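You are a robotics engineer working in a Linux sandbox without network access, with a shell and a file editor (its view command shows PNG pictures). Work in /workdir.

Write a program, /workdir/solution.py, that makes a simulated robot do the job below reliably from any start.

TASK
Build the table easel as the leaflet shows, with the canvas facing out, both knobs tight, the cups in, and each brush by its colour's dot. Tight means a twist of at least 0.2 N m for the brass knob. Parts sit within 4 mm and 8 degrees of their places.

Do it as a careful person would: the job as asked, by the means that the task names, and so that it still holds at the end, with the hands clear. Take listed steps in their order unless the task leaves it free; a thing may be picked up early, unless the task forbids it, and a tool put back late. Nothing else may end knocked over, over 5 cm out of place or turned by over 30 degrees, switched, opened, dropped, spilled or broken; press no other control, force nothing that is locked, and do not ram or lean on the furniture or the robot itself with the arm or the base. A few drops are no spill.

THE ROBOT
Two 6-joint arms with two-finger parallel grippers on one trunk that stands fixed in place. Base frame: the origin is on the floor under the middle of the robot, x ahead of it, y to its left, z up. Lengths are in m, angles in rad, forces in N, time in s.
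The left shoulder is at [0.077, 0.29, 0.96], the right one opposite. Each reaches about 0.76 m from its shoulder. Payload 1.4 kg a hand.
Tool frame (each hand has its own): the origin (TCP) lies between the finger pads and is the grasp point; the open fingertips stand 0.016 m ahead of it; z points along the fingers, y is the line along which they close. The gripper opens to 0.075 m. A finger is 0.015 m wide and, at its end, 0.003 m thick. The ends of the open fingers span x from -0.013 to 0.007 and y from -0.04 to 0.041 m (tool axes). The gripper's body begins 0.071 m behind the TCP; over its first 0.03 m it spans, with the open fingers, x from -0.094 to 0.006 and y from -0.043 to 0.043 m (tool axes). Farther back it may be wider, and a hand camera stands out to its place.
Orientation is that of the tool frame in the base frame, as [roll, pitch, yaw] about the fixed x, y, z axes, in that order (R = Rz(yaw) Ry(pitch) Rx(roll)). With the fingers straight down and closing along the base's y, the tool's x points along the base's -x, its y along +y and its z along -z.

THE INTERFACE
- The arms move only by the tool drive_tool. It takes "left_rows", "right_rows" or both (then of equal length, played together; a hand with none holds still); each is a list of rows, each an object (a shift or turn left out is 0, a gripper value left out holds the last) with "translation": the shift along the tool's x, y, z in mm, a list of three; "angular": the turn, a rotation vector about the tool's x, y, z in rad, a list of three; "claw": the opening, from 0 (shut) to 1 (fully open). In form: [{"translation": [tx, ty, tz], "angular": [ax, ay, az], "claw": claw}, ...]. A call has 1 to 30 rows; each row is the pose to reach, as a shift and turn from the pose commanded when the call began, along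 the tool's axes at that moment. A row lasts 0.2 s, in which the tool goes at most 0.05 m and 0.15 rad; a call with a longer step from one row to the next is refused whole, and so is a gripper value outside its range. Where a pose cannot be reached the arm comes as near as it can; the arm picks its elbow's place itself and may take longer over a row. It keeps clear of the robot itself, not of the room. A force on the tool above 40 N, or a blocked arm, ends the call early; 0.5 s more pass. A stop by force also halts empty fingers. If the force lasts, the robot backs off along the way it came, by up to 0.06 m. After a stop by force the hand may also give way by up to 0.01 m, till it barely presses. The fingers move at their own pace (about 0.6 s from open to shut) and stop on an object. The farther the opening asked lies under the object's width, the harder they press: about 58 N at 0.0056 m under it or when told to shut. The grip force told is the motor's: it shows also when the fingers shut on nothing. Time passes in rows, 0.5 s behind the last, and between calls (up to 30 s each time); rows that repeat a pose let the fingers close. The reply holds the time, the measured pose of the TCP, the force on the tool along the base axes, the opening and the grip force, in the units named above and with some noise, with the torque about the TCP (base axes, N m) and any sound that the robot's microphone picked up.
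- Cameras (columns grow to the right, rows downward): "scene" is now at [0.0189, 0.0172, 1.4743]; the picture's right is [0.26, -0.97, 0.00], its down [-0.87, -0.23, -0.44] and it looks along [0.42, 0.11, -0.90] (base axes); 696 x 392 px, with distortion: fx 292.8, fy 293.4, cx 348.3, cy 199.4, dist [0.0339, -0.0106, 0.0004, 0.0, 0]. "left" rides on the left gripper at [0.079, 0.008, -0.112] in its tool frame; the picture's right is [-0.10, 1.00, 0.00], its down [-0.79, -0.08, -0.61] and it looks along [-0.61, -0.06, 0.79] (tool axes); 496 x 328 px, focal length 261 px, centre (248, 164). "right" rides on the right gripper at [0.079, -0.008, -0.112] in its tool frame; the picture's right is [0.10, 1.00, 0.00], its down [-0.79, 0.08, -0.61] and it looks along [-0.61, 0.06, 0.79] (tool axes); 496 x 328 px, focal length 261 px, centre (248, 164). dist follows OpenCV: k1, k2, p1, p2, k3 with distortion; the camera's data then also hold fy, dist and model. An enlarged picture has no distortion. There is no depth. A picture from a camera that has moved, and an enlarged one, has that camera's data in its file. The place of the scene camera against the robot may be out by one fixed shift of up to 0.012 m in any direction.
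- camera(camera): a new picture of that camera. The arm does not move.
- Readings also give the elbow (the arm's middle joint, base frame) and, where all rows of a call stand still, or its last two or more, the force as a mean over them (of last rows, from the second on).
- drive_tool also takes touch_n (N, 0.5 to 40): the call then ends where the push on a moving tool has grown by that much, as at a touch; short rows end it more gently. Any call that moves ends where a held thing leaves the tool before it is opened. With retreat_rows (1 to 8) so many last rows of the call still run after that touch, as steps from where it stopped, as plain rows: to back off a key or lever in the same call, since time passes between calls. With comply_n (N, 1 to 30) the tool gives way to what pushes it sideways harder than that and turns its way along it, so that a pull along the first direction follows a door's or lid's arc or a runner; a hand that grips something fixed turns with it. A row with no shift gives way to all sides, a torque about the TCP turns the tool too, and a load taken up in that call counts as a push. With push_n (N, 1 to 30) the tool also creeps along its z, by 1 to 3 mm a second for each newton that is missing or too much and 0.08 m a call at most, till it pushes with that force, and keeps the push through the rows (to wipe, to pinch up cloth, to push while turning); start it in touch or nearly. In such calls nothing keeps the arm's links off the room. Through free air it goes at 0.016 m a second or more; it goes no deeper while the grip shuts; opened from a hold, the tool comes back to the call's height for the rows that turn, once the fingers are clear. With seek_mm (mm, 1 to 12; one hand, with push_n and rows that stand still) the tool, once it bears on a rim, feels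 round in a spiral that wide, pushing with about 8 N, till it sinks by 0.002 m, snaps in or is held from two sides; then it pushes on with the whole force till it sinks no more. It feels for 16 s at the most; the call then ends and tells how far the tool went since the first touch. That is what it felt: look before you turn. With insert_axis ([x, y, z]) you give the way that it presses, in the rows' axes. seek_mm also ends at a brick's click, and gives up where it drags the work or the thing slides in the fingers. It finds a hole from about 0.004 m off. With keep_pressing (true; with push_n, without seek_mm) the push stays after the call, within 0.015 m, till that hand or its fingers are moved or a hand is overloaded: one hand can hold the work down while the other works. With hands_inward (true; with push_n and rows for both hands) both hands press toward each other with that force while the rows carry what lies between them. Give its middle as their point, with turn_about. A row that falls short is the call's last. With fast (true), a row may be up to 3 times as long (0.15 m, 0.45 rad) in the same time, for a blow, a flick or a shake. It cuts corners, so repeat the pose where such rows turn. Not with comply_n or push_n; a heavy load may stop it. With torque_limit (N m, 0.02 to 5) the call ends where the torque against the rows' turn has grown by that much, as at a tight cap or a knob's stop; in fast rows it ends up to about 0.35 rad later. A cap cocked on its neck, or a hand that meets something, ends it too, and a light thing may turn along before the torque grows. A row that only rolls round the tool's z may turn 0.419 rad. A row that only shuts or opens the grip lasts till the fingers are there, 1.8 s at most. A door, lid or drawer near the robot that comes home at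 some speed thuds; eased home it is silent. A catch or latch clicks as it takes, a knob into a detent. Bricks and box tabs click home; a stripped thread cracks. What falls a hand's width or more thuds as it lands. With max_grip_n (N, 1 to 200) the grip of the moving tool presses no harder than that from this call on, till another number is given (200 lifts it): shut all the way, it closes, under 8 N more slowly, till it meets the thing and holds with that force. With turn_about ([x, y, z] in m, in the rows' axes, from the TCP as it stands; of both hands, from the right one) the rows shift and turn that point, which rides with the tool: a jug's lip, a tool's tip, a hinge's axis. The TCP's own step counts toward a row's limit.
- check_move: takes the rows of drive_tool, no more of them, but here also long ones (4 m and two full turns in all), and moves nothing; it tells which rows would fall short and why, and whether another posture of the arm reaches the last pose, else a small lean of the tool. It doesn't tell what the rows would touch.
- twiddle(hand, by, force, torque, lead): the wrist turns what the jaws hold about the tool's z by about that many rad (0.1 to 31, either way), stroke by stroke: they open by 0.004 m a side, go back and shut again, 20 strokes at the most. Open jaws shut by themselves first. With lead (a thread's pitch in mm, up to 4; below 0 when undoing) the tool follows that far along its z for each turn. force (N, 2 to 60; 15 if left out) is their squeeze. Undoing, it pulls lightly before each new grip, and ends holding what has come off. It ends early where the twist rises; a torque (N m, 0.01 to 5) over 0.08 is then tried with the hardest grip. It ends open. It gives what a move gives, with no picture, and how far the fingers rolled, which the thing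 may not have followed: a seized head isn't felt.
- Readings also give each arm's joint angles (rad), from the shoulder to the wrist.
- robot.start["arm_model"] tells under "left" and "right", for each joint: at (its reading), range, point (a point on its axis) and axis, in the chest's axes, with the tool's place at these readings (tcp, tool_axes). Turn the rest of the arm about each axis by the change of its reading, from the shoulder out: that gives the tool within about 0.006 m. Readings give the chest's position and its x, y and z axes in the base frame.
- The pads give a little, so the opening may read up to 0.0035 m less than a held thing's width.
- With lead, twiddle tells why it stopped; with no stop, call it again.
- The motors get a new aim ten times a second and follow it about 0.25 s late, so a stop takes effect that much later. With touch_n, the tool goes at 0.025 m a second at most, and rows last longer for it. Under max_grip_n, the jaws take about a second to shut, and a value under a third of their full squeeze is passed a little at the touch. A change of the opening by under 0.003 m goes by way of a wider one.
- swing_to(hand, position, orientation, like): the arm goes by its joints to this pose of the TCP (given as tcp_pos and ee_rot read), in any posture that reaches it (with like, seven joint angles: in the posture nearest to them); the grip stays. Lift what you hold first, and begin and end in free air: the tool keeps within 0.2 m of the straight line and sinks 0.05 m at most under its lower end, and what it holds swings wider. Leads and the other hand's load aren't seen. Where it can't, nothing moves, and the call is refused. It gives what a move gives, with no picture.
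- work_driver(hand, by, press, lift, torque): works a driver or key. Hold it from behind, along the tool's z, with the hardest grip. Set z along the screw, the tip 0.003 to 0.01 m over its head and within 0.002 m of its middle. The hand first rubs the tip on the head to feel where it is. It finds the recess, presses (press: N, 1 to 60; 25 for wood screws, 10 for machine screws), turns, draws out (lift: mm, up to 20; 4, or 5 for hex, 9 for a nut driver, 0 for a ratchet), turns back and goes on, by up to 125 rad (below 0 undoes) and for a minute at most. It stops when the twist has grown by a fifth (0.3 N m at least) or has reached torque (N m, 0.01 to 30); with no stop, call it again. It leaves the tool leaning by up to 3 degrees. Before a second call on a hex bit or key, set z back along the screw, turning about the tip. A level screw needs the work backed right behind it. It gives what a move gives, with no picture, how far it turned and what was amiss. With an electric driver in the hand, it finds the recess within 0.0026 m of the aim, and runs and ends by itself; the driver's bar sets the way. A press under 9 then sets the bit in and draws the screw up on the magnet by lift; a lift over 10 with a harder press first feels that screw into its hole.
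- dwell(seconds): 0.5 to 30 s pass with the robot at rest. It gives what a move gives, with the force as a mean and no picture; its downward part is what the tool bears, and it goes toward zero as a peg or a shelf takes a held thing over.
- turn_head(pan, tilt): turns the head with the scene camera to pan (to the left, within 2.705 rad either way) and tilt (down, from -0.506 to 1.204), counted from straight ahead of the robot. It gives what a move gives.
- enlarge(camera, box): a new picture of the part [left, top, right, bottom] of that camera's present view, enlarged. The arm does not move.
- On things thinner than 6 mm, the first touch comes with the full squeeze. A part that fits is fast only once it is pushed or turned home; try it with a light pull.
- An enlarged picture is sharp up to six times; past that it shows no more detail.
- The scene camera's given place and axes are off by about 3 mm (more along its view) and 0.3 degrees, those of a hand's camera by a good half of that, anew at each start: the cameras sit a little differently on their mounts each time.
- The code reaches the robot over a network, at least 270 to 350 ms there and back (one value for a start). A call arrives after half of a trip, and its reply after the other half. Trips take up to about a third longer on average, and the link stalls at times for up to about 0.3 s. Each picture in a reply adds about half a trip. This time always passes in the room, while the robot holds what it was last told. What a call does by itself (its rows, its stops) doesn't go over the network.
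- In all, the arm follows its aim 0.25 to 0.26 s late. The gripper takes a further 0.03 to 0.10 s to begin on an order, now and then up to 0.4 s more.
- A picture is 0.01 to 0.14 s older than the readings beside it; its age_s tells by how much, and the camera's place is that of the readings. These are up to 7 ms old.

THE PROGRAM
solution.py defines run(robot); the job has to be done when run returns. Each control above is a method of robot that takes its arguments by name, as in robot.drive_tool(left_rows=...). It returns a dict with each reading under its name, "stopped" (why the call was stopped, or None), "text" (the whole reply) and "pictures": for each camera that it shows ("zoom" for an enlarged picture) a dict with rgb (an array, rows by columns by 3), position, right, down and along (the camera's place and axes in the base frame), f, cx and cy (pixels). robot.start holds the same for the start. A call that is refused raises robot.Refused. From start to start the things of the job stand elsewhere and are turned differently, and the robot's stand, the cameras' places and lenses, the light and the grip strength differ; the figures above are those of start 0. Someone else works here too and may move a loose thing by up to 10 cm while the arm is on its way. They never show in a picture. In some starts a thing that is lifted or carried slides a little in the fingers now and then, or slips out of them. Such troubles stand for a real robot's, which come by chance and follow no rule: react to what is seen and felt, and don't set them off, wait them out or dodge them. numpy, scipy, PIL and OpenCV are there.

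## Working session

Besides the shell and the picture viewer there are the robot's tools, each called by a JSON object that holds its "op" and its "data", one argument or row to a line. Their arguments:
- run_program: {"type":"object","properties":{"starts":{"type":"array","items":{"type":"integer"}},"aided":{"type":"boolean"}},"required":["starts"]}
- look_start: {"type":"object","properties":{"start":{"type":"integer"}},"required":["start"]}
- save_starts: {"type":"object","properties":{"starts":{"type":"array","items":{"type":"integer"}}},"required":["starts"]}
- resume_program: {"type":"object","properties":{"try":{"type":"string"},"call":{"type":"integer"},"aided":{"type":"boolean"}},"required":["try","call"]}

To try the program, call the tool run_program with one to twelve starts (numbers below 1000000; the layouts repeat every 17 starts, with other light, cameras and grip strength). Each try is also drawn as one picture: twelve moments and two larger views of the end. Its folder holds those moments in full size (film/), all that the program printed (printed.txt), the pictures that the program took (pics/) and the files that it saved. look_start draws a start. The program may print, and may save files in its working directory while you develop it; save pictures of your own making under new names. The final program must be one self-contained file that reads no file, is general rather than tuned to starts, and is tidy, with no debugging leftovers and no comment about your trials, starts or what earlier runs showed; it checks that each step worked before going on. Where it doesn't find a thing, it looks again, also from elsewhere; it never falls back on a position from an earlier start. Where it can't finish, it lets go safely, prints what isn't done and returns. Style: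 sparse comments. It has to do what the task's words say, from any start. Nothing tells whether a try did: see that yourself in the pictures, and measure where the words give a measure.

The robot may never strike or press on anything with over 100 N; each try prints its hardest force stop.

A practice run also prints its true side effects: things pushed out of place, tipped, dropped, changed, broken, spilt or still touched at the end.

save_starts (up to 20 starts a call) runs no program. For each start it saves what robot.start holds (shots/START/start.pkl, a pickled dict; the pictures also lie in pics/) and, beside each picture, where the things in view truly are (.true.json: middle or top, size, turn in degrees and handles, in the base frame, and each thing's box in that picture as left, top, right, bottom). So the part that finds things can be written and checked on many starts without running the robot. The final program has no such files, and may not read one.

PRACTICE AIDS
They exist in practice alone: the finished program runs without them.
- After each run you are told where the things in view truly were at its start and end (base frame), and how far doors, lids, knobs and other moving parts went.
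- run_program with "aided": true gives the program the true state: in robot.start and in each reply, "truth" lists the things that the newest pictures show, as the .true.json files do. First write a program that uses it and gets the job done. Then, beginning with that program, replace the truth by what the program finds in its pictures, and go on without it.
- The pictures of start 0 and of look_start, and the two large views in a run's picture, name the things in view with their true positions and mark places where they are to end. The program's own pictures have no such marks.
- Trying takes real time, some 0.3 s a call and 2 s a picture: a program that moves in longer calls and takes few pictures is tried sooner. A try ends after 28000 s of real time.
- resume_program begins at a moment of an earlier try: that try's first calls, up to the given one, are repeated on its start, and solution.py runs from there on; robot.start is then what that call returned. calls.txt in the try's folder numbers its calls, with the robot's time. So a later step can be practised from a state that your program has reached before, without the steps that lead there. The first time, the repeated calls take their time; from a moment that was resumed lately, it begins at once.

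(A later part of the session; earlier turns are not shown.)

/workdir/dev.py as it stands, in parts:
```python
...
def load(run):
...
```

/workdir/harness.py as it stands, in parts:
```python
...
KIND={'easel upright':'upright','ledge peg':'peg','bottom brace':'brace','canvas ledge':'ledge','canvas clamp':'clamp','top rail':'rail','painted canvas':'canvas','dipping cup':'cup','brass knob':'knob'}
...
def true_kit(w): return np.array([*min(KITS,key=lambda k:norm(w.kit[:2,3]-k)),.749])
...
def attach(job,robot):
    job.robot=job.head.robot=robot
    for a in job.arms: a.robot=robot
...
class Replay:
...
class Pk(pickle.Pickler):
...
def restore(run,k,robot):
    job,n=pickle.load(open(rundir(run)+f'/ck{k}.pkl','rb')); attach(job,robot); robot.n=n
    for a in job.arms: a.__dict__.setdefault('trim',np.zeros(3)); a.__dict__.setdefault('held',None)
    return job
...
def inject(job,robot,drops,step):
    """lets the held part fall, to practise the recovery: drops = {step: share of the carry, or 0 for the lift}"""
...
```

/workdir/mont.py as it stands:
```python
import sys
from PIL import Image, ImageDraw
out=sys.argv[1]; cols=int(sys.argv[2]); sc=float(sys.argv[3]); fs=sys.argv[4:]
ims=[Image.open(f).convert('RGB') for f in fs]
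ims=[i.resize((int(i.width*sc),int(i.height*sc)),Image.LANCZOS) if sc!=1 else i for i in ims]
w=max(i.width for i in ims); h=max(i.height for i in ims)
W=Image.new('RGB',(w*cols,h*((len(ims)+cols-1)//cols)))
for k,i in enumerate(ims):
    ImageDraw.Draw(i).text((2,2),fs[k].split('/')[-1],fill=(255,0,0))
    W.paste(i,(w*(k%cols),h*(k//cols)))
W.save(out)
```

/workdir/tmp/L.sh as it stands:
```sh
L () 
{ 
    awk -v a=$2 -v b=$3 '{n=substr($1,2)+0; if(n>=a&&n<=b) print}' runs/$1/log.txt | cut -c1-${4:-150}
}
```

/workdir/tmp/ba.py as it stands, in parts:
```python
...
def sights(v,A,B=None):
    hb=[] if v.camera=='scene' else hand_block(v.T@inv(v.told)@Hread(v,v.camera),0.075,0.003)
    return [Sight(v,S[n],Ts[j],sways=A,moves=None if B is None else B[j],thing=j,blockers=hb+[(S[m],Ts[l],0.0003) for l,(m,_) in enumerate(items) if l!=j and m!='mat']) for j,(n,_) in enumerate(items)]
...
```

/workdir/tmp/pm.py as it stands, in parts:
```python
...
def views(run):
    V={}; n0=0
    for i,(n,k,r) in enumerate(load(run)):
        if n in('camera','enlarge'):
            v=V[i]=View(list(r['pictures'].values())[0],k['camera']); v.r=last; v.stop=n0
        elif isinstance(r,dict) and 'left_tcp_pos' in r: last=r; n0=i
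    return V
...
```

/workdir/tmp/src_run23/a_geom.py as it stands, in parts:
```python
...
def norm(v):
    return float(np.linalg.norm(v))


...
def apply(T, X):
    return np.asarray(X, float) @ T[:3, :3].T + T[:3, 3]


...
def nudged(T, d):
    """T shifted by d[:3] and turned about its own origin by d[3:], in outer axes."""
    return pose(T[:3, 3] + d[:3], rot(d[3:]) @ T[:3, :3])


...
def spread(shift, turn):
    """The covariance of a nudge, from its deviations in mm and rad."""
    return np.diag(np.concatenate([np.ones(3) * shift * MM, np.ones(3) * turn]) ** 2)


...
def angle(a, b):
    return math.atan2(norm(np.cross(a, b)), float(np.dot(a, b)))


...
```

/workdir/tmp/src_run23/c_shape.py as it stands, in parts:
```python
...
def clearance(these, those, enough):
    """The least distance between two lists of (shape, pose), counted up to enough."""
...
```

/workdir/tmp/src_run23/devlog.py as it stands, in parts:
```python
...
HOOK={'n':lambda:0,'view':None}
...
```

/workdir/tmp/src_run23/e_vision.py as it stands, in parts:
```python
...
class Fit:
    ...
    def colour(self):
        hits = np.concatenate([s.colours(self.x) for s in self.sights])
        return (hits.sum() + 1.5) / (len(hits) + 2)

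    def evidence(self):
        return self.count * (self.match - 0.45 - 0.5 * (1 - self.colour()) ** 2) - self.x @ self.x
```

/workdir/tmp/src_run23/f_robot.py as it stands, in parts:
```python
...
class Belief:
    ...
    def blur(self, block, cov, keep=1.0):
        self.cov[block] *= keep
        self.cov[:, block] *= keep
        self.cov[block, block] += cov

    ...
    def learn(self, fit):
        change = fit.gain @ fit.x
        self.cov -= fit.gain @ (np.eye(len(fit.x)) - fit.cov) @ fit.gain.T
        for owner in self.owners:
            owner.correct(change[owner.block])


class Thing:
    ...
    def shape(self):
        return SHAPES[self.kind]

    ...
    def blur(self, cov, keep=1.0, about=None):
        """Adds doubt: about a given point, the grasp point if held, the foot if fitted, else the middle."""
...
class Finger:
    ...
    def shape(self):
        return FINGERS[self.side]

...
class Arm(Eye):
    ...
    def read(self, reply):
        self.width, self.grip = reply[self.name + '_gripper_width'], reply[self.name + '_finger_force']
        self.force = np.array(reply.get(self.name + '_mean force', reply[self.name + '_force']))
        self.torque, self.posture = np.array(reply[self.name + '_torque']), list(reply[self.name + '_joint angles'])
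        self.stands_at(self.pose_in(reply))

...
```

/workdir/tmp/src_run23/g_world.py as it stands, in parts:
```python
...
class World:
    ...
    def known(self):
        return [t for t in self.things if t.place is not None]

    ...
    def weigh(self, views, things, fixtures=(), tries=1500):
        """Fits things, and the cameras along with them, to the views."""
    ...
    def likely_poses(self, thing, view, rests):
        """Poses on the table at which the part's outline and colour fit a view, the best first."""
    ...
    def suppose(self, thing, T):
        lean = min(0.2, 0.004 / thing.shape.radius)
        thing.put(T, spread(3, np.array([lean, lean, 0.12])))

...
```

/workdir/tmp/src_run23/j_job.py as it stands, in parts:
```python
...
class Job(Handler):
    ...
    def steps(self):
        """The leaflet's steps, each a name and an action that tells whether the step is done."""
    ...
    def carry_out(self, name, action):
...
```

View /workdir/tmp/m.png

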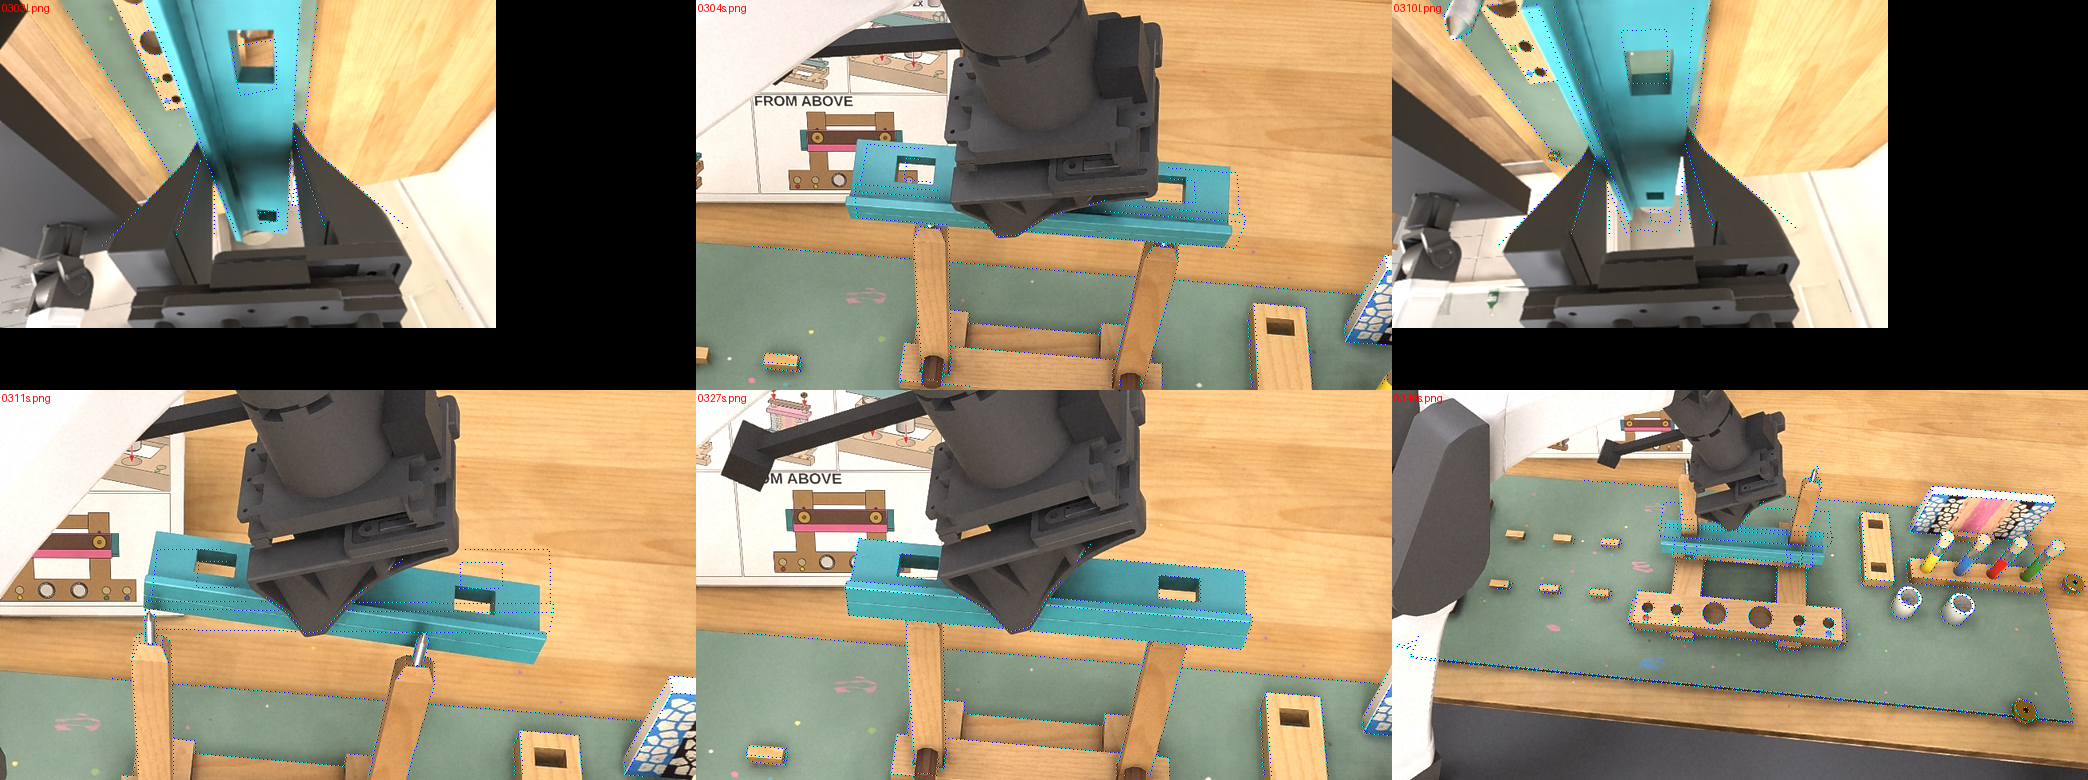

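```bash
cd /workdir; cat tmp/grab.py; cat tmp/cupfit.py; cat harness.py; sed -n '/^class Fit/,$p' src/e_vision.py; grep -n "def spread" -A4 src/a_geom.py
```

```text
"""replays steps and saves the state before each look() on a part: python tmp/grab.py run step..."""
from harness import *
import io
run=sys.argv[1]; R=Replay(run); out=[]
devlog.HOOK.update(n=lambda:R.n,file=io.StringIO())
follow=World.follow
def spy(s,thing,views,tries=1500,least=.5):
    if tries==1500 and thing.kind!='base':
        attach(s,None); f=io.BytesIO()
        for v in views+[s.head.whole]+[a.whole for a in s.arms]: v._tones=v._distances=v._hsv=None
        Pk(f).dump((s,thing,views,least)); attach(s,R)
        out.append((R.n,f.getvalue(),[(v.n,R.C[v.n][2].get('truth') or []) for v in views]))
    return follow(s,thing,views,tries,least)
World.follow=spy
for k in map(int,sys.argv[2:]):
    job=restore(run,k,R)
    try: job.carry_out(*job.steps()[k])
    except AssertionError as e: print('diverged',e)
pickle.dump(out,open(f'/workdir/tmp/grab_{run}.pkl','wb')); print(run,len(out))
from harness import *
import io
def cup(bore,rim,floor,z,top=40):
    s = Vessel(bore).lathe([(14.2, 0), (15, 2), (15, 40)], 'white').ring((0, 0, 40), rim)
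    if floor: s.ring((0, 0, z), floor)
    for p in circle(16): s.spot((13.4 * p + EZ * 40) * MM, EZ, 'white')
    return s.done()
D=[(r,)+d for r in('21_22','21_18','21_19') for d in pickle.load(open(f'/workdir/tmp/grab_{r}.pkl','rb'))]
def ev(kind='cup',show=False):
    E=[]
    for r,n,b,tr in D:
        j,t,views,least=pickle.loads(b)
        if t.kind!=kind: continue
        views=[v for v in views if j.in_view(v,t.shape,t.T)]
        if not views: continue
        fit=j.weigh(views,[t]); col=fit.colour(); j.belief.learn(fit)
        K=true_kit(j); m=apply(inv(j.kit),t.middle)
        c=[(norm(np.array(u['centre'])-K-m),u) for _,x in tr for u in x if KIND.get(u['name'],u['name'].split()[0])==kind]
        if not c: continue
        e,u=min(c,key=lambda a:a[0]); tl=angle(t.T[:3,2],EZ)/DEG-u['tilt']
        if show: print(r,n,''.join(v.eye.name[0] for v in views),fit.count,f'{fit.match:.2f} col {col:.2f} x2 {fit.x@fit.x:.1f} err {e/MM:.1f} tilt {tl:.1f}')
        if e<.01 and fit.match>.55: E.append((fit.match,e/MM,abs(tl),fit.x@fit.x))
    E=np.array(E); return len(E),E.mean(0).round(3),E.max(0).round(2)
if __name__=='__main__':
    for a in eval(sys.argv[1]):
        SHAPES['cup']=cup(*a); print(a,*ev(show=len(sys.argv)>2),flush=True)
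"""dev harness: logging, recording, truth checks, checkpoints"""
import sys,os; sys.path[:0]=['/workdir','/workdir/src']
os.environ['OMP_NUM_THREADS']='1'; os.environ['OPENBLAS_NUM_THREADS']='1'
from dev import *
import devlog
from j_job import *
cv2.setNumThreads(1)
KIND={'easel upright':'upright','ledge peg':'peg','bottom brace':'brace','canvas ledge':'ledge','canvas clamp':'clamp','top rail':'rail','painted canvas':'canvas','dipping cup':'cup','brass knob':'knob'}
def overlay(w,v,sc=1):
    im=v.rgb.copy() if sc==1 else cv2.resize(v.rgb,None,fx=sc,fy=sc,interpolation=cv2.INTER_CUBIC); z=np.zeros((6,1))
    for o,sh,T in [(t,t.shape,t.T) for t in w.known()+w.arms[0].fingers+w.arms[1].fingers]+[(s,s,w.kit) for s in [MAT]+PROPS+RACKS]:
        if not w.in_view(v,sh,T): continue
        s=Sight(v,sh,T,z,z,*w.blockers(v.eye,o)); s.prepare(np.zeros(1),4)
        for u,vv in ((s.uv+0.5)*sc-0.5).round().astype(int): im[vv,u]=(0,255,255); im[vv,u+1]=(0,0,255)
    return im
def keep(w,v):
    os.makedirs(OUT[0],exist_ok=True); cv2.imwrite(f'{OUT[0]}/{v.n:04d}{v.eye.name[0]}.png',overlay(w,v)[:,:,::-1],[cv2.IMWRITE_PNG_COMPRESSION,1])
OUT=['ov']
def compare(w,truth,K):
    out=[]
    for t in truth:
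        k=KIND.get(t['name'],t['name'].split()[0]); c=np.array(t['centre'])-K
        d=[(norm(apply(inv(w.kit),x.middle)-c),x) for x in w.known() if x.kind==k]
        if not d: out.append(f'{k}:MISSING'); continue
        e,x=min(d,key=lambda a:a[0]); tl=angle(x.T[:3,2],EZ)/DEG; dy=(heading(x.T[:3,1])/DEG-180-t['yaw']+180)%360-180
        if e>0.0015 or abs(tl-t['tilt'])>3 or (k in('clamp','ledge','canvas') and abs(dy)>3): out.append(f"{k}:{devlog.fmt((apply(inv(w.kit),x.middle)-c)*1000)} tilt {tl:.0f}/{t['tilt']} dyaw {dy:.0f}")
    note('TRUTH',len(w.known()),*out)
KITS={(.52,.1):(0,7,11,14),(.42,0):(1,12,16),(.57,0):(2,),(.47,.05):(3,15),(.47,0):(4,5),(.37,.15):(6,),(.42,.05):(8,10),(.47,.15):(9,),(.52,0):(13,)}
def true_kit(w): return np.array([*min(KITS,key=lambda k:norm(w.kit[:2,3]-k)),.749])
def check_truth(w,x,k):
    K=true_kit(w); m=apply(inv(w.kit),x.middle)
    c=[(norm(np.array(t['centre'])-K-m),t) for n,tr in getattr(w.robot,'truths',[])[-k:] for t in tr if KIND.get(t['name'],t['name'].split()[0])==x.kind]
    if c:
        e,t=min(c,key=lambda a:a[0]); R=w.kit[:3,:3].T@x.T[:3,:3]
        if e<.04: note('     true',(np.array(t['centre'])-K)/MM,'err',(m-t['centre']+K)/MM,f"tilt {angle(R[:,2],EZ)/DEG:.1f}/{t['tilt']}",*([] if x.kind in ROUND else [f"dyaw {(heading(R[:,1])/DEG-t['yaw']+90)%180-90:.1f}"]))
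def attach(job,robot):
    job.robot=job.head.robot=robot
    for a in job.arms: a.robot=robot
def setup(robot):
    robot=Rec(robot); devlog.HOOK.update(n=lambda:robot.n,file=open('log.txt','w'),view=keep,check=check_truth); return robot
class Replay:
    Refused=type('Refused',(Exception,),{})
    def __init__(s,run): s.C=load(run); s.start=s.C[0][2]; s.n=s.n0=0
    def __getattr__(s,name):
        def call(**kw):
            s.n+=1; nm,k,r=s.C[s.n-s.n0]; assert nm==name,(s.n,nm,name)
            if isinstance(r,str): raise s.Refused(r)
            return r
        return call
import types,marshal
def make_func(code,module,defaults,cells): return types.FunctionType(marshal.loads(code),vars(sys.modules[module]),None,defaults,tuple(types.CellType(c) for c in cells))
class Pk(pickle.Pickler):
    def reducer_override(s,f):
        if isinstance(f,types.FunctionType) and '<locals>' in f.__qualname__: return make_func,(marshal.dumps(f.__code__),f.__module__,f.__defaults__,[c.cell_contents for c in f.__closure__ or ()])
        return NotImplemented
def checkpoint(job,robot,k):
    attach(job,None)
    try:
        with open(f'ck{k}.pkl','wb') as f: Pk(f).dump((job,robot.n))
    except Exception as e: note('NO CHECKPOINT',e)
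    attach(job,robot)
def restore(run,k,robot):
    job,n=pickle.load(open(rundir(run)+f'/ck{k}.pkl','rb')); attach(job,robot); robot.n=n
    for a in job.arms: a.__dict__.setdefault('trim',np.zeros(3)); a.__dict__.setdefault('held',None)
    return job
def final(job):
    job.keep_up(); r=job.robot.enlarge(camera='scene',box=[int(v) for v in np.clip(np.concatenate([f(job.head.whole.project(apply(job.kit,[(-.12,.15,0),(-.12,-.15,0),(0,.15,.27),(0,-.15,.27)])),axis=0) for f in(np.min,np.max)]),0,[696,392]*2)])
    note('FINAL',*[f"{t['name']}{devlog.fmt((np.array(t['centre'])-true_kit(job))/MM)}{t['tilt']}" for t in r.get('truth') or []])
def inject(job,robot,drops,step):
    """lets the held part fall, to practise the recovery: drops = {step: share of the carry, or 0 for the lift}"""
    send=Arm.send
    def dropping(arm,aims,jaws=None,**kw):
        who=[f.name for f in __import__('traceback').extract_stack()]; when=drops.get(step[0])
        if arm.held and when is not None and aims and ('lift' in who if when==0 else 'travel' in who and norm(aims[-1][:2,3]-arm.aim[:2,3])>.07):
            del drops[step[0]]; send(arm,aims[:max(1,int(len(aims)*(when or .9)))]); w=arm.width
            send(arm,[arm.aim]*4,w+.008); send(arm,[arm.aim]*2,0); note('INJECTED drop',arm.held.kind,apply(inv(job.kit),arm.held.middle)/MM,'w',arm.width/MM)
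            if arm.width>.003: send(arm,[arm.aim]*2,w+.01); send(arm,arm.rows([shifted(arm.aim,EZ*.02-arm.aim[:3,2]*.03)],.02)); send(arm,[arm.aim]*2,0)
            arm.anchor(arm.reading); return 'the held thing left the tool'
        return send(arm,aims,jaws,**kw)
    Arm.send=dropping
def drive(robot,first=0,last=99,src=None,drops={}):
    import traceback
    robot=setup(robot); t0=time.time()
    try:
        if src: job=restore(src,first,robot)
        else:
            job=Job(robot); job.survey()
            tr=robot.start.get('truth') or []; b=[t for t in tr if t['name']=='bottom brace']
            if b: b=b[0]['centre']; compare(job,tr,np.array([b[0]+.03,b[1]-.19,.749]))
        step=[0]; inject(job,robot,dict(drops.get(int(os.getcwd().split('start')[-1].split('_')[0]),{})),step)
        for k,(name,action) in list(enumerate(job.steps()))[first:last+2]:
            step[0]=k
            checkpoint(job,robot,k); note('STEP',k,name,'real',round(time.time()-t0),'cpu',round(time.process_time()))
            if k<=last and not job.carry_out(name,action): 
                note('GAVE UP',name)
                if k<10: break
        if last==99: job.withdraw(); final(job)
    except Exception: note('CRASH',traceback.format_exc(-3))
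class Fit:
    """The unknowns that best explain some sights; match is the share of the outline that lies on edges."""

    def __init__(self, sights, tries=1500):
        x = np.zeros(sights[0].moves.shape[1])
        if tries:
            starts = search(sights, x, np.random.default_rng(0), tries)
            x = max((refine(sights, s, (2.5, 1.2), 7) for s in starts), key=lambda r: r[2])[0]
        self.x, self.cov, _ = refine(sights, x, (1.5, 0.9) if tries else (3.0, 1.5, 0.9))
        self.sights = sights
        match = np.concatenate([s.match for s in sights])
        self.count, self.match = len(match), match.sum() / max(len(match), 1)

    def colour(self):
        hits = np.concatenate([s.colours(self.x) for s in self.sights])
        return (hits.sum() + 1.5) / (len(hits) + 2)

    def evidence(self):
        return self.count * (self.match - 0.45 - 0.5 * (1 - self.colour()) ** 2) - self.x @ self.x
90:def spread(shift, turn):
91-    """The covariance of a nudge, from its deviations in mm and rad."""
92-    return np.diag(np.concatenate([np.ones(3) * shift * MM, np.ones(3) * turn]) ** 2)
93-
94-
```

```bash
cd /workdir; cat > tmp/wide.py <<'E'
from harness import *
import io
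# replays a step; at the first hand view of a re-found part tries the wide joint fit
run,k=sys.argv[1],int(sys.argv[2]); R=Replay(run)
devlog.HOOK.update(n=lambda:R.n,file=io.StringIO())
follow=World.follow; last={}; out=[]
def spy(s,thing,views,tries=1500,least=.5):
    who=[f.name for f in __import__('traceback').extract_stack()]
    if 'find' in who and 'find_at' not in who:
        r=follow(s,thing,views,tries,least)
        if r: last[thing]=views[0]
        return r
    if 'approach' in who and thing in last and views[0].eye is not s.head and tries==1500:
        vs=[last.pop(thing),views[0]]
        attach(s,None); f=io.BytesIO()
        for v in vs+[s.head.whole]+[a.whole for a in s.arms]: v._tones=v._distances=v._hsv=None
        Pk(f).dump((s,thing,vs)); attach(s,R)
        out.append((R.n,f.getvalue(),[R.C[v.n][2].get('truth') or [] for v in vs]))
        pickle.dump(out,open(f'/workdir/tmp/wide_{run}_{k}.pkl','wb'))
        if len(sys.argv)>3: sys.exit()
    return follow(s,thing,views,tries,least)
World.follow=spy
job=restore(run,k,R); step=[k]
drops={'23_21':{2:.5,7:0,14:.5,16:0},'23_25':{3:.5,4:.5},'23_33':{6:.5,9:0,12:0,15:.5,18:.5}}
import re
inject(job,R,eval(open('/workdir/tmp/drops23.txt').read())[int(run[3:])],step)
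try: job.carry_out(*job.steps()[k])
except AssertionError as e: print('diverged',e)
print(run,k,len(out))
E
cat solution.py; ls runs/023_start33 | head -30
```

```text
import sys; sys.path.insert(0,'/workdir')
from harness import *
def run(robot): drive(robot,0,99,None,{21:{2:.5,7:0,14:.5,16:0},25:{3:.5,4:.5,10:.4,17:.5},33:{6:.4,9:0,12:0,15:.9,18:.3},27:{5:.8,8:.4,9:.6,19:.8}})
calls.pkl
calls.txt
ck0.pkl
ck1.pkl
ck10.pkl
ck11.pkl
ck12.pkl
ck13.pkl
ck14.pkl
ck15.pkl
ck16.pkl
ck17.pkl
ck18.pkl
ck19.pkl
ck2.pkl
ck20.pkl
ck3.pkl
ck4.pkl
ck5.pkl
ck6.pkl
ck7.pkl
ck8.pkl
ck9.pkl
film
film.png
log.txt
ov
pics
printed.txt
solution.py
```

```bash
cd /workdir; echo "{21:{2:.5,7:0,14:.5,16:0},25:{3:.5,4:.5,10:.4,17:.5},33:{6:.4,9:0,12:0,15:.9,18:.3},27:{5:.8,8:.4,9:.6,19:.8}}" > tmp/drops23.txt
(for a in "23_33 6" "23_33 18" "23_33 9" "23_33 12" "23_33 15" "23_21 2" "23_21 14"; do timeout 250 ./py tmp/wide.py $a 1 2>&1 | tail -2; done) & (for a in "23_25 3" "23_25 4" "23_21 7" "23_21 16"; do timeout 350 ./py tmp/wide.py $a 1 2>&1 | tail -2; done); wait; ls tmp/wide_*
```

```text
ledge: the held thing left the tool
green brush: the held thing left the tool
top rail: the held thing left the tool
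right knob: the held thing left the tool
right cup: the held thing left the tool
right upright: the held thing left the tool
left cup: the held thing left the tool
23_21 14 0
brace: the held thing left the tool
left peg: the held thing left the tool
canvas: the held thing left the tool
red brush: the held thing left the tool
23_21 16 0
tmp/wide_23_21_2.pkl
tmp/wide_23_21_7.pkl
tmp/wide_23_25_3.pkl
tmp/wide_23_25_4.pkl
tmp/wide_23_33_12.pkl
tmp/wide_23_33_15.pkl
tmp/wide_23_33_18.pkl
tmp/wide_23_33_6.pkl
tmp/wide_23_33_9.pkl
```

```bash
cd /workdir; cat > tmp/wide2.py <<'E'
from harness import *
import glob,io
devlog.HOOK.update(n=lambda:0,file=io.StringIO())
def err(j,t,tr):
    K=true_kit(j); m=apply(inv(j.kit),t.middle)
    c=[(norm(np.array(u['centre'])-K-m),u) for x in tr for u in x if KIND.get(u['name'],u['name'].split()[0])==t.kind]
    if not c: return '-'
    e,u=min(c,key=lambda a:a[0]); return f"err {e/MM:.1f} tilt {angle(t.T[:3,2],EZ)/DEG:.0f}/{u['tilt']}"
for f in sorted(glob.glob('tmp/wide_*.pkl')):
    n,b,tr=pickle.load(open(f,'rb'))[0]
    j,t,vs=pickle.loads(b); print(f[9:-4],t.kind,'before',err(j,t,tr))
    for sh,tn in ((0,0),(6,.008),(10,.012)):
        j,t,vs=pickle.loads(b); t0=time.time()
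        size=t.shape.high-t.shape.low; R=np.kron(np.eye(2),t.T[:3,:3])
        t.blur(R@spread(sh,np.minimum(tn/np.sqrt(size@size-size**2),.3))@R.T)
        fit=j.weigh(vs,[t],tries=6000); c=fit.colour(); j.belief.learn(fit)
        print('   ',sh,[f'{len(s.match)}:{s.match.mean():.2f}' for s in fit.sights],f'x2 {fit.x@fit.x:.1f} col {c:.2f}',err(j,t,tr),f'{time.time()-t0:.1f}s')
E
./py tmp/wide2.py
```

```text
23_21_2 upright before err 5.6 tilt 0/0
    0 ['132:0.95', '104:0.95'] x2 4.4 col 0.96 err 0.4 tilt 0/0 0.1s
    6 ['132:0.95', '103:0.94'] x2 1.3 col 0.96 err 0.7 tilt 0/0 0.1s
    10 ['131:0.94', '103:0.95'] x2 0.5 col 0.96 err 0.7 tilt 0/0 0.1s
23_21_7 canvas before err 3.1 tilt 8/8
    0 ['246:0.89', '86:0.87'] x2 2.4 col 0.98 err 0.3 tilt 8/8 0.1s
    6 ['246:0.88', '86:0.87'] x2 0.5 col 0.98 err 0.3 tilt 8/8 0.1s
    10 ['246:0.88', '86:0.87'] x2 0.3 col 0.98 err 0.3 tilt 8/8 0.1s
23_25_3 brace before err 6.8 tilt 7/23
    0 ['154:0.48', '146:0.66'] x2 0.6 col 0.96 err 5.5 tilt 6/23 0.1s
    6 ['154:0.95', '191:0.81'] x2 6.4 col 0.97 err 0.4 tilt 23/23 0.1s
    10 ['153:0.94', '191:0.81'] x2 3.8 col 0.97 err 0.4 tilt 23/23 0.1s
23_25_4 peg before err 140.1 tilt 93/101
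    0 ['0:nan', '32:0.38'] x2 2.9 col 0.88 err 141.2 tilt 92/101 0.0s
    6 ['0:nan', '30:0.49'] x2 4.1 col 0.93 err 144.8 tilt 81/101 0.0s
    10 ['0:nan', '39:0.39'] x2 5.9 col 0.90 err 153.3 tilt 73/101 0.0s
23_33_12 knob before err 0.9 tilt 1/0
    0 ['0:nan', '48:0.80'] x2 1.7 col 0.93 err 1.2 tilt 2/0 0.0s
    6 ['0:nan', '48:0.81'] x2 0.2 col 0.93 err 3.1 tilt 4/0 0.0s
    10 ['0:nan', '48:0.81'] x2 0.1 col 0.93 err 3.0 tilt 4/0 0.0s
23_33_15 cup before err 1.1 tilt 0/0
    0 ['83:0.91', '90:0.89'] x2 0.5 col 0.98 err 0.8 tilt 0/0 0.1s
    6 ['84:0.90', '90:0.89'] x2 0.2 col 0.98 err 0.9 tilt 0/0 0.1s
    10 ['84:0.90', '90:0.89'] x2 0.2 col 0.98 err 0.9 tilt 0/0 0.1s
23_33_18 green before err 22.2 tilt 105/104
    0 ['65:0.86', '100:0.28'] x2 3.1 col 0.83 err 18.5 tilt 105/104 0.1s
    6 ['61:0.86', '92:0.81'] x2 12.7 col 0.98 err 1.5 tilt 104/104 0.1s
    10 ['61:0.86', '91:0.83'] x2 5.6 col 0.98 err 1.9 tilt 104/104 0.1s
23_33_6 ledge before err 3.3 tilt 4/22
    0 ['147:0.58', '148:0.67'] x2 1.3 col 0.98 err 3.3 tilt 3/22 0.1s
    6 ['83:0.97', '195:0.95'] x2 5.1 col 0.98 err 0.7 tilt 21/22 0.1s
    10 ['83:0.97', '195:0.95'] x2 2.8 col 0.98 err 0.7 tilt 21/22 0.1s
23_33_9 rail before err 3.6 tilt 1/0
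    0 ['262:0.97', '121:0.95'] x2 1.4 col 0.98 err 0.7 tilt 0/0 0.1s
    6 ['262:0.97', '121:0.95'] x2 0.5 col 0.98 err 0.6 tilt 0/0 0.1s
    10 ['262:0.97', '121:0.95'] x2 0.4 col 0.98 err 0.6 tilt 0/0 0.1s/workdir/tmp/wide2.py:17: RuntimeWarning: Mean of empty slice.
  print('   ',sh,[f'{len(s.match)}:{s.match.mean():.2f}' for s in fit.sights],f'x2 {fit.x@fit.x:.1f} col {c:.2f}',err(j,t,tr),f'{time.time()-t0:.1f}s')
numpy/_core/_methods.py:144: RuntimeWarning: invalid value encountered in scalar divide
  ret = ret.dtype.type(ret / rcount)
```

```bash
cd /workdir; . tmp/L.sh; L 023_start25 299 313 150 | grep -v "orient\|reach\|detour" | head -20; L 023_start27 278 293 150 | grep -v "orient\|reach\|detour" | head; ls runs/023_start25/ov | grep "^03[0167]" | tr '\n' ' '; ls runs/023_start27/ov | grep "^02[89]"| tr '\n' ' '
```

```text
#299 SETBACK left peg the held thing left the tool
#300   follow base s315:0.95/-0.3 col 0.93 x2 0.05 [0.1 0.1 -0.0 0.0 0.0 -0.0]
#308   follow peg s72:0.58/-2.1 col 0.75 x2 0.05 [0.2 0.1 -0.6 6.3 0.1 0.2]
#308 PLAN left 3.57 [-11.3 0.0 -20.5] z [4.9 -6.2 -6.1] jaws 30.00 seat 0.00 0
#312 follow FAILED peg l34:0.38/0.5 col 0.88 x2 2.88 [0.0 0.0 0.0 0.0 0.0 0.0]
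#313 SETBACK left peg it is not where it was
#278 SETBACK right peg the held thing left the tool
#279   follow base s276:0.94/-0.3 col 0.97 x2 0.42 [0.2 0.1 -0.0 0.0 0.0 -0.3]
#279   follow cup s46:0.95/-0.3 col 0.97 x2 0.20 [0.1 0.0 -0.2 -0.1 0.1 -0.1]
#286 follow FAILED peg s40:0.38/0.3 col 0.68 x2 7.22 [0.0 0.0 0.0 0.0 0.0 0.0]
#287 follow FAILED peg s62:0.47/2.3 col 0.85 x2 1.27 [0.0 0.0 0.0 0.0 0.0 0.0]
#291 follow FAILED peg s63:0.53/-0.1 col 0.29 x2 3.37 [0.0 0.0 0.0 0.0 0.0 0.0]
#293   follow peg s34:0.56/-1.0 col 0.75 x2 0.04 [0.2 -0.0 -0.5 13.8 -3.6 3.5]
#293 SETBACK right peg no grasp serves
0300s.png 0308s.png 0312l.png 0313s.png 0314s.png 0364r.png 0365s.png 0368r.png 0369s.png 0370s.png 0371s.png 0372s.png 0373s.png 0374s.png 0375s.png 0376s.png 0377s.png 0286s.png 0293s.png 0294s.png 0295s.png 0296s.png 0297s.png 0298s.png 0299s.png 
```

```bash
cd /workdir; python mont.py tmp/m.png 3 0.8 runs/023_start25/ov/{0308s,0312l,0313s,0370s}.png runs/023_start27/ov/0293s.png; . tmp/L.sh; L 023_start25 313 316 150 | grep -v "orient\|reach\|detour" | head -8; L 023_start25 369 371 150 | grep -v "orient\|reach\|detour" | head
```

```text
#313 SETBACK left peg it is not where it was
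#314   follow base s244:0.95/-0.2 col 0.92 x2 0.05 [-0.0 0.1 -0.0 0.0 0.0 0.0]
#369 doubt upright 93 0.16
#369   follow peg r33:0.74/-0.6 s34:0.87/0.1 col 0.97 x2 0.46 [-0.6 -0.1 -0.5 -0.0 -4.4 2.8]
#369   follow upright r54:0.77/0.5 s94:0.92/0.4 col 0.93 x2 2.15 [-0.2 0.4 0.0 16.1 -13.4 -0.8]
#369      true [-2.0 69.0 58.0] err [0.4 0.5 -0.6] tilt 89.8/91
#369 RESULT peg [0.1 0.5 -1.0 5.3 -12.3 -10.0]
#369 STEP 5 right peg real 1567 cpu 512
#370   follow base s238:0.93/-0.3 col 0.97 x2 0.03 [0.0 0.0 -0.0 0.0 0.0 -0.1]
#370 SETBACK right peg no grasp serves
#371   follow base s238:0.94/-0.3 col 0.97 x2 0.02 [0.0 0.0 -0.0 0.0 0.0 0.1]
#371 SETBACK right peg no grasp serves
```

View /workdir/tmp/m.png

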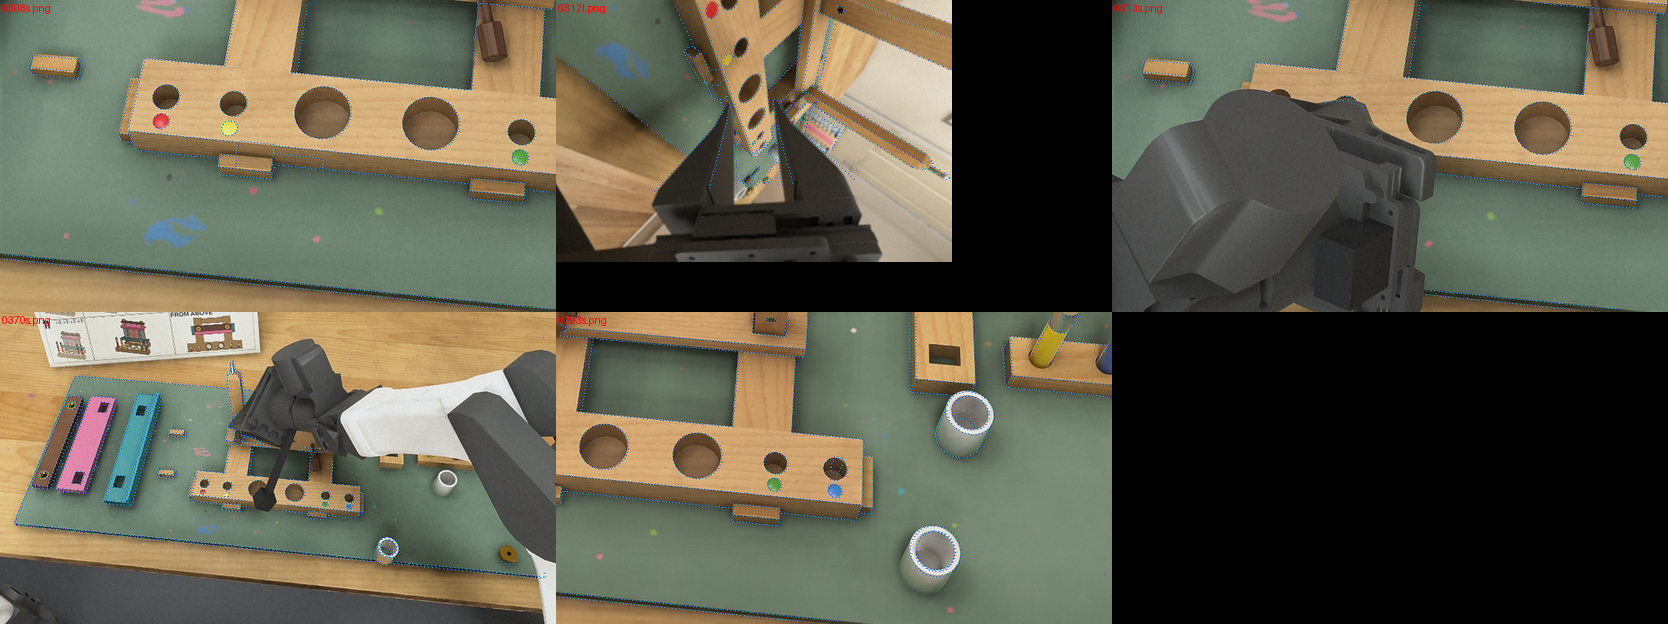

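```bash
cd /workdir; cat > tmp/grabfind.py <<'E'
from harness import *
import io
run,k=sys.argv[1],int(sys.argv[2]); R=Replay(run)
devlog.HOOK.update(n=lambda:R.n,file=io.StringIO())
def spy(s,thing,views,hints=()):
    attach(s,None); f=io.BytesIO()
    for v in views+[s.head.whole]+[a.whole for a in s.arms]: v._tones=v._distances=v._hsv=None
    Pk(f).dump((s,thing,views))
    pickle.dump((R.n,f.getvalue(),[R.C[n][2].get('truth') or [] for n in range(R.n-3,R.n+12) if isinstance(R.C[n][2],dict)]),open(f'/workdir/tmp/find_{run}_{k}.pkl','wb')); sys.exit()
World.find=spy
job=restore(run,k,R); step=[k]
inject(job,R,eval(open('/workdir/tmp/drops23.txt').read())[int(run[3:])],step)
job.carry_out(*job.steps()[k])
E
(for a in "23_33 6" "23_33 18" "23_33 9" "23_33 12" "23_33 15" "23_21 2" ; do timeout 250 ./py tmp/grabfind.py $a 2>&1 | tail -1; done) & (for a in "23_25 3" "23_25 4" "23_21 7" "23_21 14" "23_27 5"; do timeout 350 ./py tmp/grabfind.py $a 2>&1 | tail -1; done); wait
cat > tmp/find2.py <<'E'
from harness import *
import glob,io
devlog.HOOK.update(n=lambda:0,file=io.StringIO())
def err(j,t,T,tr):
    K=true_kit(j); m=apply(inv(j.kit)@T,t.shape.middle)
    c=[(norm(np.array(u['centre'])-K-m),u) for x in tr for u in x if KIND.get(u['name'],u['name'].split()[0])==t.kind]
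    if not c: return str((m/MM).round())
    e,u=min(c,key=lambda a:a[0]); return f"{(m/MM).round()} err {e/MM:.1f} tilt {angle(T[:3,2],EZ)/DEG:.0f}/{u['tilt']}"
for f in sys.argv[1:]:
    n,b,tr=pickle.load(open(f'tmp/find_{f}.pkl','rb')); j,t,vs=pickle.loads(b); print(f,t.kind)
    for rests in RESTS[t.kind]:
        for i,v in enumerate(vs):
            for T in j.likely_poses(t,v,rests):
                j.suppose(t,T); fit=j.weigh([v],[t],tries=400); U=nudged(T,fit.sights[0].moves@fit.x)
                others=[(x.shape,x.T) for x in j.known()[1:] if x is not t]
                if fit.evidence()>-3: print('  ',rests,i,fit.count,f'{fit.match:.2f} col {fit.colour():.2f} ev {fit.evidence():.1f} clr {clearance([(t.shape,U)],others,0)/MM:.1f}',err(j,t,U,tr))
            t.place=None
E
./py tmp/find2.py 23_25_4 23_27_5; grep -n "walnut" src/*.py
```

```text
AttributeError: 'NoneType' object has no attribute 'Refused'
AttributeError: 'NoneType' object has no attribute 'Refused'
AttributeError: 'NoneType' object has no attribute 'Refused'
AttributeError: 'NoneType' object has no attribute 'Refused'
AttributeError: 'NoneType' object has no attribute 'Refused'
AttributeError: 'NoneType' object has no attribute 'Refused'
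AttributeError: 'NoneType' object has no attribute 'Refused'
AttributeError: 'NoneType' object has no attribute 'Refused'
AttributeError: 'NoneType' object has no attribute 'Refused'
AttributeError: 'NoneType' object has no attribute 'Refused'
AttributeError: 'NoneType' object has no attribute 'Refused'
23_25_4 peg
   [90] 0 18 0.71 col 0.85 ev 3.9 clr 0.0 [  59. -319.   17.] err 189.7 tilt 87/90
   [90] 0 23 0.79 col 0.98 ev 7.2 clr -5.6 [-30. -58.  36.] err 4.7 tilt 86/101
   [90] 0 26 0.62 col 0.72 ev 3.3 clr 0.0 [-121.   49.   26.] err 140.1 tilt 91/101
   [90] 0 22 0.77 col 0.29 ev 1.2 clr 0.0 [-121.  -59.   17.] err 92.2 tilt 92/101
   [90] 0 13 0.63 col 0.92 ev -1.3 clr 0.0 [-116.  -80.   19.] err 89.0 tilt 91/101
   [90] 0 20 0.58 col 0.76 ev 1.2 clr 0.0 [-119.  -60.   18.] err 89.5 tilt 91/101
   [90] 0 26 0.59 col 0.56 ev 0.5 clr 0.0 [-186.   10.   -1.] err 173.0 tilt 88/101
   [90] 0 26 0.62 col 0.52 ev -0.6 clr 0.0 [-186.  -13.   -1.] err 165.2 tilt 87/101
   [90] 1 31 0.80 col 0.67 ev 8.8 clr 0.0 [-121.   49.   26.] err 140.2 tilt 94/101
   [90] 1 18 0.77 col 0.28 ev -0.8 clr 0.0 [212. 305.  -3.] err 439.6 tilt 99/101
   [90] 1 24 0.61 col 0.33 ev -1.9 clr 0.0 [171. 282.  -1.] err 398.5 tilt 89/101
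   [90] 1 22 0.77 col 0.52 ev 3.2 clr 0.0 [212. 330.  -3.] err 460.0 tilt 87/101
   [90] 1 19 0.77 col 0.57 ev 1.5 clr 0.0 [213. 334.  -3.] err 464.6 tilt 104/101
   [90] 2 11 0.87 col 0.56 ev 3.2 clr 0.0 [-229.  386.   -3.] err 487.3 tilt 92/101
   [90] 2 21 0.87 col 0.98 ev 8.1 clr -5.3 [-30. -58.  36.] err 4.7 tilt 86/101
   [90] 2 17 0.67 col 0.63 ev -0.6 clr -2.6 [-20. -46.  37.] err 17.6 tilt 87/101
   [90] 2 29 0.71 col 0.71 ev 6.0 clr 0.0 [-121.   49.   26.] err 140.1 tilt 93/101
   [90] 2 14 0.70 col 0.80 ev 2.5 clr 0.0 [-119.  -89.   18.] err 94.5 tilt 88/101
   [90] 2 21 0.72 col 0.57 ev 3.6 clr 0.0 [202. 326.  -2.] err 451.7 tilt 88/101
   [90] 2 15 0.77 col 0.91 ev 4.5 clr 0.0 [  59. -318.   16.] err 189.3 tilt 93/90
   [90] 2 28 0.56 col 0.76 ev 1.9 clr 0.0 [-121.  -97.   35.] err 97.5 tilt 91/101
   [90] 2 21 0.78 col 0.48 ev 3.7 clr 0.0 [215. 329.  -1.] err 460.7 tilt 90/101
   [90] 2 18 0.67 col 0.62 ev -0.2 clr 0.0 [212. 334.  -2.] err 463.6 tilt 104/101
   [0] 0 22 0.82 col 0.92 ev 5.7 clr 0.0 [-54. -61.  51.] err 24.7 tilt 10/101
   [0] 0 22 0.72 col 0.97 ev 4.3 clr 0.0 [-46. -59.  51.] err 17.3 tilt 11/101
   [0] 0 20 0.57 col 0.59 ev -0.9 clr -5.8 [-14. -58.  51.] err 21.2 tilt 2/101
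   [0] 0 6 0.61 col 0.12 ev -1.6 clr -5.8 [-4. 64. 51.] err 125.3 tilt 4/101
   [0] 0 16 0.61 col 0.75 ev -0.3 clr 0.0 [-102. -116.   51.] err 91.7 tilt 14/101
   [0] 0 9 0.75 col 0.42 ev -1.1 clr -6.6 [ -4. -63.  51.] err 30.6 tilt 13/101
   [0] 0 0 0.00 col 0.75 ev -0.1 clr 0.0 [  33. -416.   24.] err 209.8 tilt 2/90
   [0] 1 20 0.67 col 0.68 ev 1.9 clr 0.0 [194. 295.  16.] err 420.0 tilt 9/101
   [0] 1 16 0.74 col 0.75 ev 1.8 clr 0.0 [-101.   76.   50.] err 151.1 tilt 12/101
   [0] 1 12 0.65 col 0.17 ev -3.0 clr -5.9 [-4. 60. 51.] err 122.2 tilt 7/101
   [0] 2 21 0.68 col 0.75 ev -0.8 clr 0.0 [-50. -60.  54.] err 23.4 tilt 9/101
   [0] 2 16 0.65 col 0.75 ev -0.0 clr 0.0 [-48. -60.  50.] err 18.6 tilt 9/101
   [0] 2 22 0.61 col 0.96 ev 0.2 clr 0.0 [-29. -53.  49.] err 10.8 tilt 5/101
   [0] 2 6 0.91 col 0.39 ev 0.9 clr -5.9 [ -5. -66.  51.] err 29.7 tilt 3/101
   [0] 2 20 0.72 col 0.38 ev -1.4 clr 0.0 [202. 299.  14.] err 427.8 tilt 9/101
   [0] 2 17 0.69 col 0.75 ev 1.2 clr 0.0 [-102. -116.   51.] err 91.5 tilt 14/101
   [0] 2 14 0.74 col 0.75 ev 1.2 clr 0.0 [-101.   76.   50.] err 151.1 tilt 12/101
   [0] 2 1 1.00 col 0.75 ev 0.5 clr 0.0 [  33. -413.   24.] err 207.9 tilt 1/90
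23_27_5 peg
   [90] 0 20 0.71 col 0.29 ev 0.1 clr 0.0 [-121.  -79.   17.] err 195.4 tilt 91/92
   [90] 0 10 0.70 col 0.91 ev 0.9 clr -5.8 [-187. -392.   -2.] err 502.0 tilt 80/92
   [90] 0 17 0.78 col 0.85 ev -2.0 clr 0.0 [  55. -316.   22.] err 393.4 tilt 102/92
   [90] 0 27 0.61 col 0.67 ev 1.5 clr 0.0 [-119.  -88.   27.] err 199.2 tilt 85/92
   [90] 0 27 0.67 col 0.75 ev 4.8 clr 0.0 [-122. -108.   26.] err 217.1 tilt 87/92
   [90] 1 27 0.75 col 0.70 ev 6.7 clr 0.0 [-121.   49.   26.] err 124.7 tilt 92/92
   [90] 1 21 0.73 col 0.40 ev 0.6 clr 0.0 [238. 323.  -3.] err 354.1 tilt 88/92
   [90] 1 27 0.60 col 0.63 ev 1.2 clr 0.0 [-122.   29.   26.] err 129.9 tilt 89/92
   [90] 1 19 0.75 col 0.37 ev 1.6 clr -1.4 [-22.  45.  34.] err 39.6 tilt 93/92
   [90] 1 14 0.73 col 0.71 ev 0.2 clr 0.0 [-115.  -32.    9.] err 159.8 tilt 88/92
   [90] 1 26 0.56 col 0.83 ev 0.8 clr 0.0 [-121.  107.   27.] err 126.9 tilt 86/92
   [90] 2 22 0.86 col 0.44 ev 2.9 clr 0.0 [234. 320.   0.] err 349.2 tilt 83/92
   [90] 2 25 0.62 col 0.80 ev 3.8 clr 0.0 [-121.   50.   26.] err 124.4 tilt 90/92
   [90] 2 23 0.75 col 0.33 ev 1.4 clr 0.0 [-121.  -80.   17.] err 196.0 tilt 91/92
   [90] 2 20 0.73 col 0.78 ev 3.6 clr 0.0 [231. 320.  -1.] err 346.3 tilt 81/92
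   [0] 0 5 0.71 col 0.93 ev 0.9 clr -5.7 [-4. 61. 52.] err 11.5 tilt 4/92
   [0] 0 0 0.00 col 0.75 ev -0.1 clr 0.0 [  33. -413.   24.] err 486.9 tilt 1/92
   [0] 0 13 0.60 col 0.79 ev -1.1 clr -5.8 [ -4. -60.  51.] err 131.6 tilt 2/92
   [0] 0 23 0.57 col 0.50 ev -0.7 clr 0.0 [-101.  -78.   52.] err 178.6 tilt 6/92
   [0] 0 3 0.97 col 0.75 ev 1.4 clr 0.0 [  50. -427.   15.] err 502.9 tilt 1/92
   [0] 0 1 0.91 col 0.75 ev -0.6 clr -6.2 [ 4. 66. 52.] err 11.1 tilt 3/92
   [0] 0 22 0.54 col 0.50 ev -1.6 clr 0.0 [-101. -115.   52.] err 210.1 tilt 6/92
   [0] 1 20 0.69 col 0.23 ev -1.3 clr 0.0 [242. 299.  15.] err 337.5 tilt 1/92
   [0] 1 10 0.80 col 0.65 ev 1.6 clr -5.9 [-4. 60. 51.] err 13.2 tilt 10/92
   [0] 1 3 0.65 col 0.75 ev 0.4 clr -6.8 [ 1. 65. 51.] err 9.9 tilt 1/92
   [0] 2 12 0.84 col 0.75 ev 3.9 clr -5.9 [-3. 60. 52.] err 12.3 tilt 5/92
   [0] 2 0 0.00 col 0.75 ev -0.0 clr 0.0 [  33. -413.   24.] err 486.9 tilt 1/92
   [0] 2 15 0.72 col 0.75 ev -2.0 clr 0.0 [-102.  -77.   52.] err 178.6 tilt 20/92
   [0] 2 18 0.83 col 0.17 ev -0.1 clr 0.0 [243. 292.  16.] err 333.5 tilt 7/92
   [0] 2 1 0.98 col 0.75 ev 0.3 clr -6.7 [ 7. 67. 52.] err 13.0 tilt 2/92
   [0] 2 5 0.73 col 0.75 ev -2.6 clr 0.0 [  41. -417.   23.] err 490.7 tilt 8/92
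src/d_models.py:58:    s = Shape().box(span(27.7), span(179.7), (0, 9.8), 'walnut')
src/d_models.py:73:    s = Shape().hull(head).lathe([(2.9, 0), (2.9, 25), (1.5, 28)], 'walnut', rims=())
src/d_models.py:75:        s.spot((7 * n + EZ * z) * MM, n, 'walnut')
src/e_vision.py:13:    'walnut': ((0, 48), (0.17, 0.62), (15, 128)), 'white': ((0, 360), (0, 0.14), (105, 999)),
```

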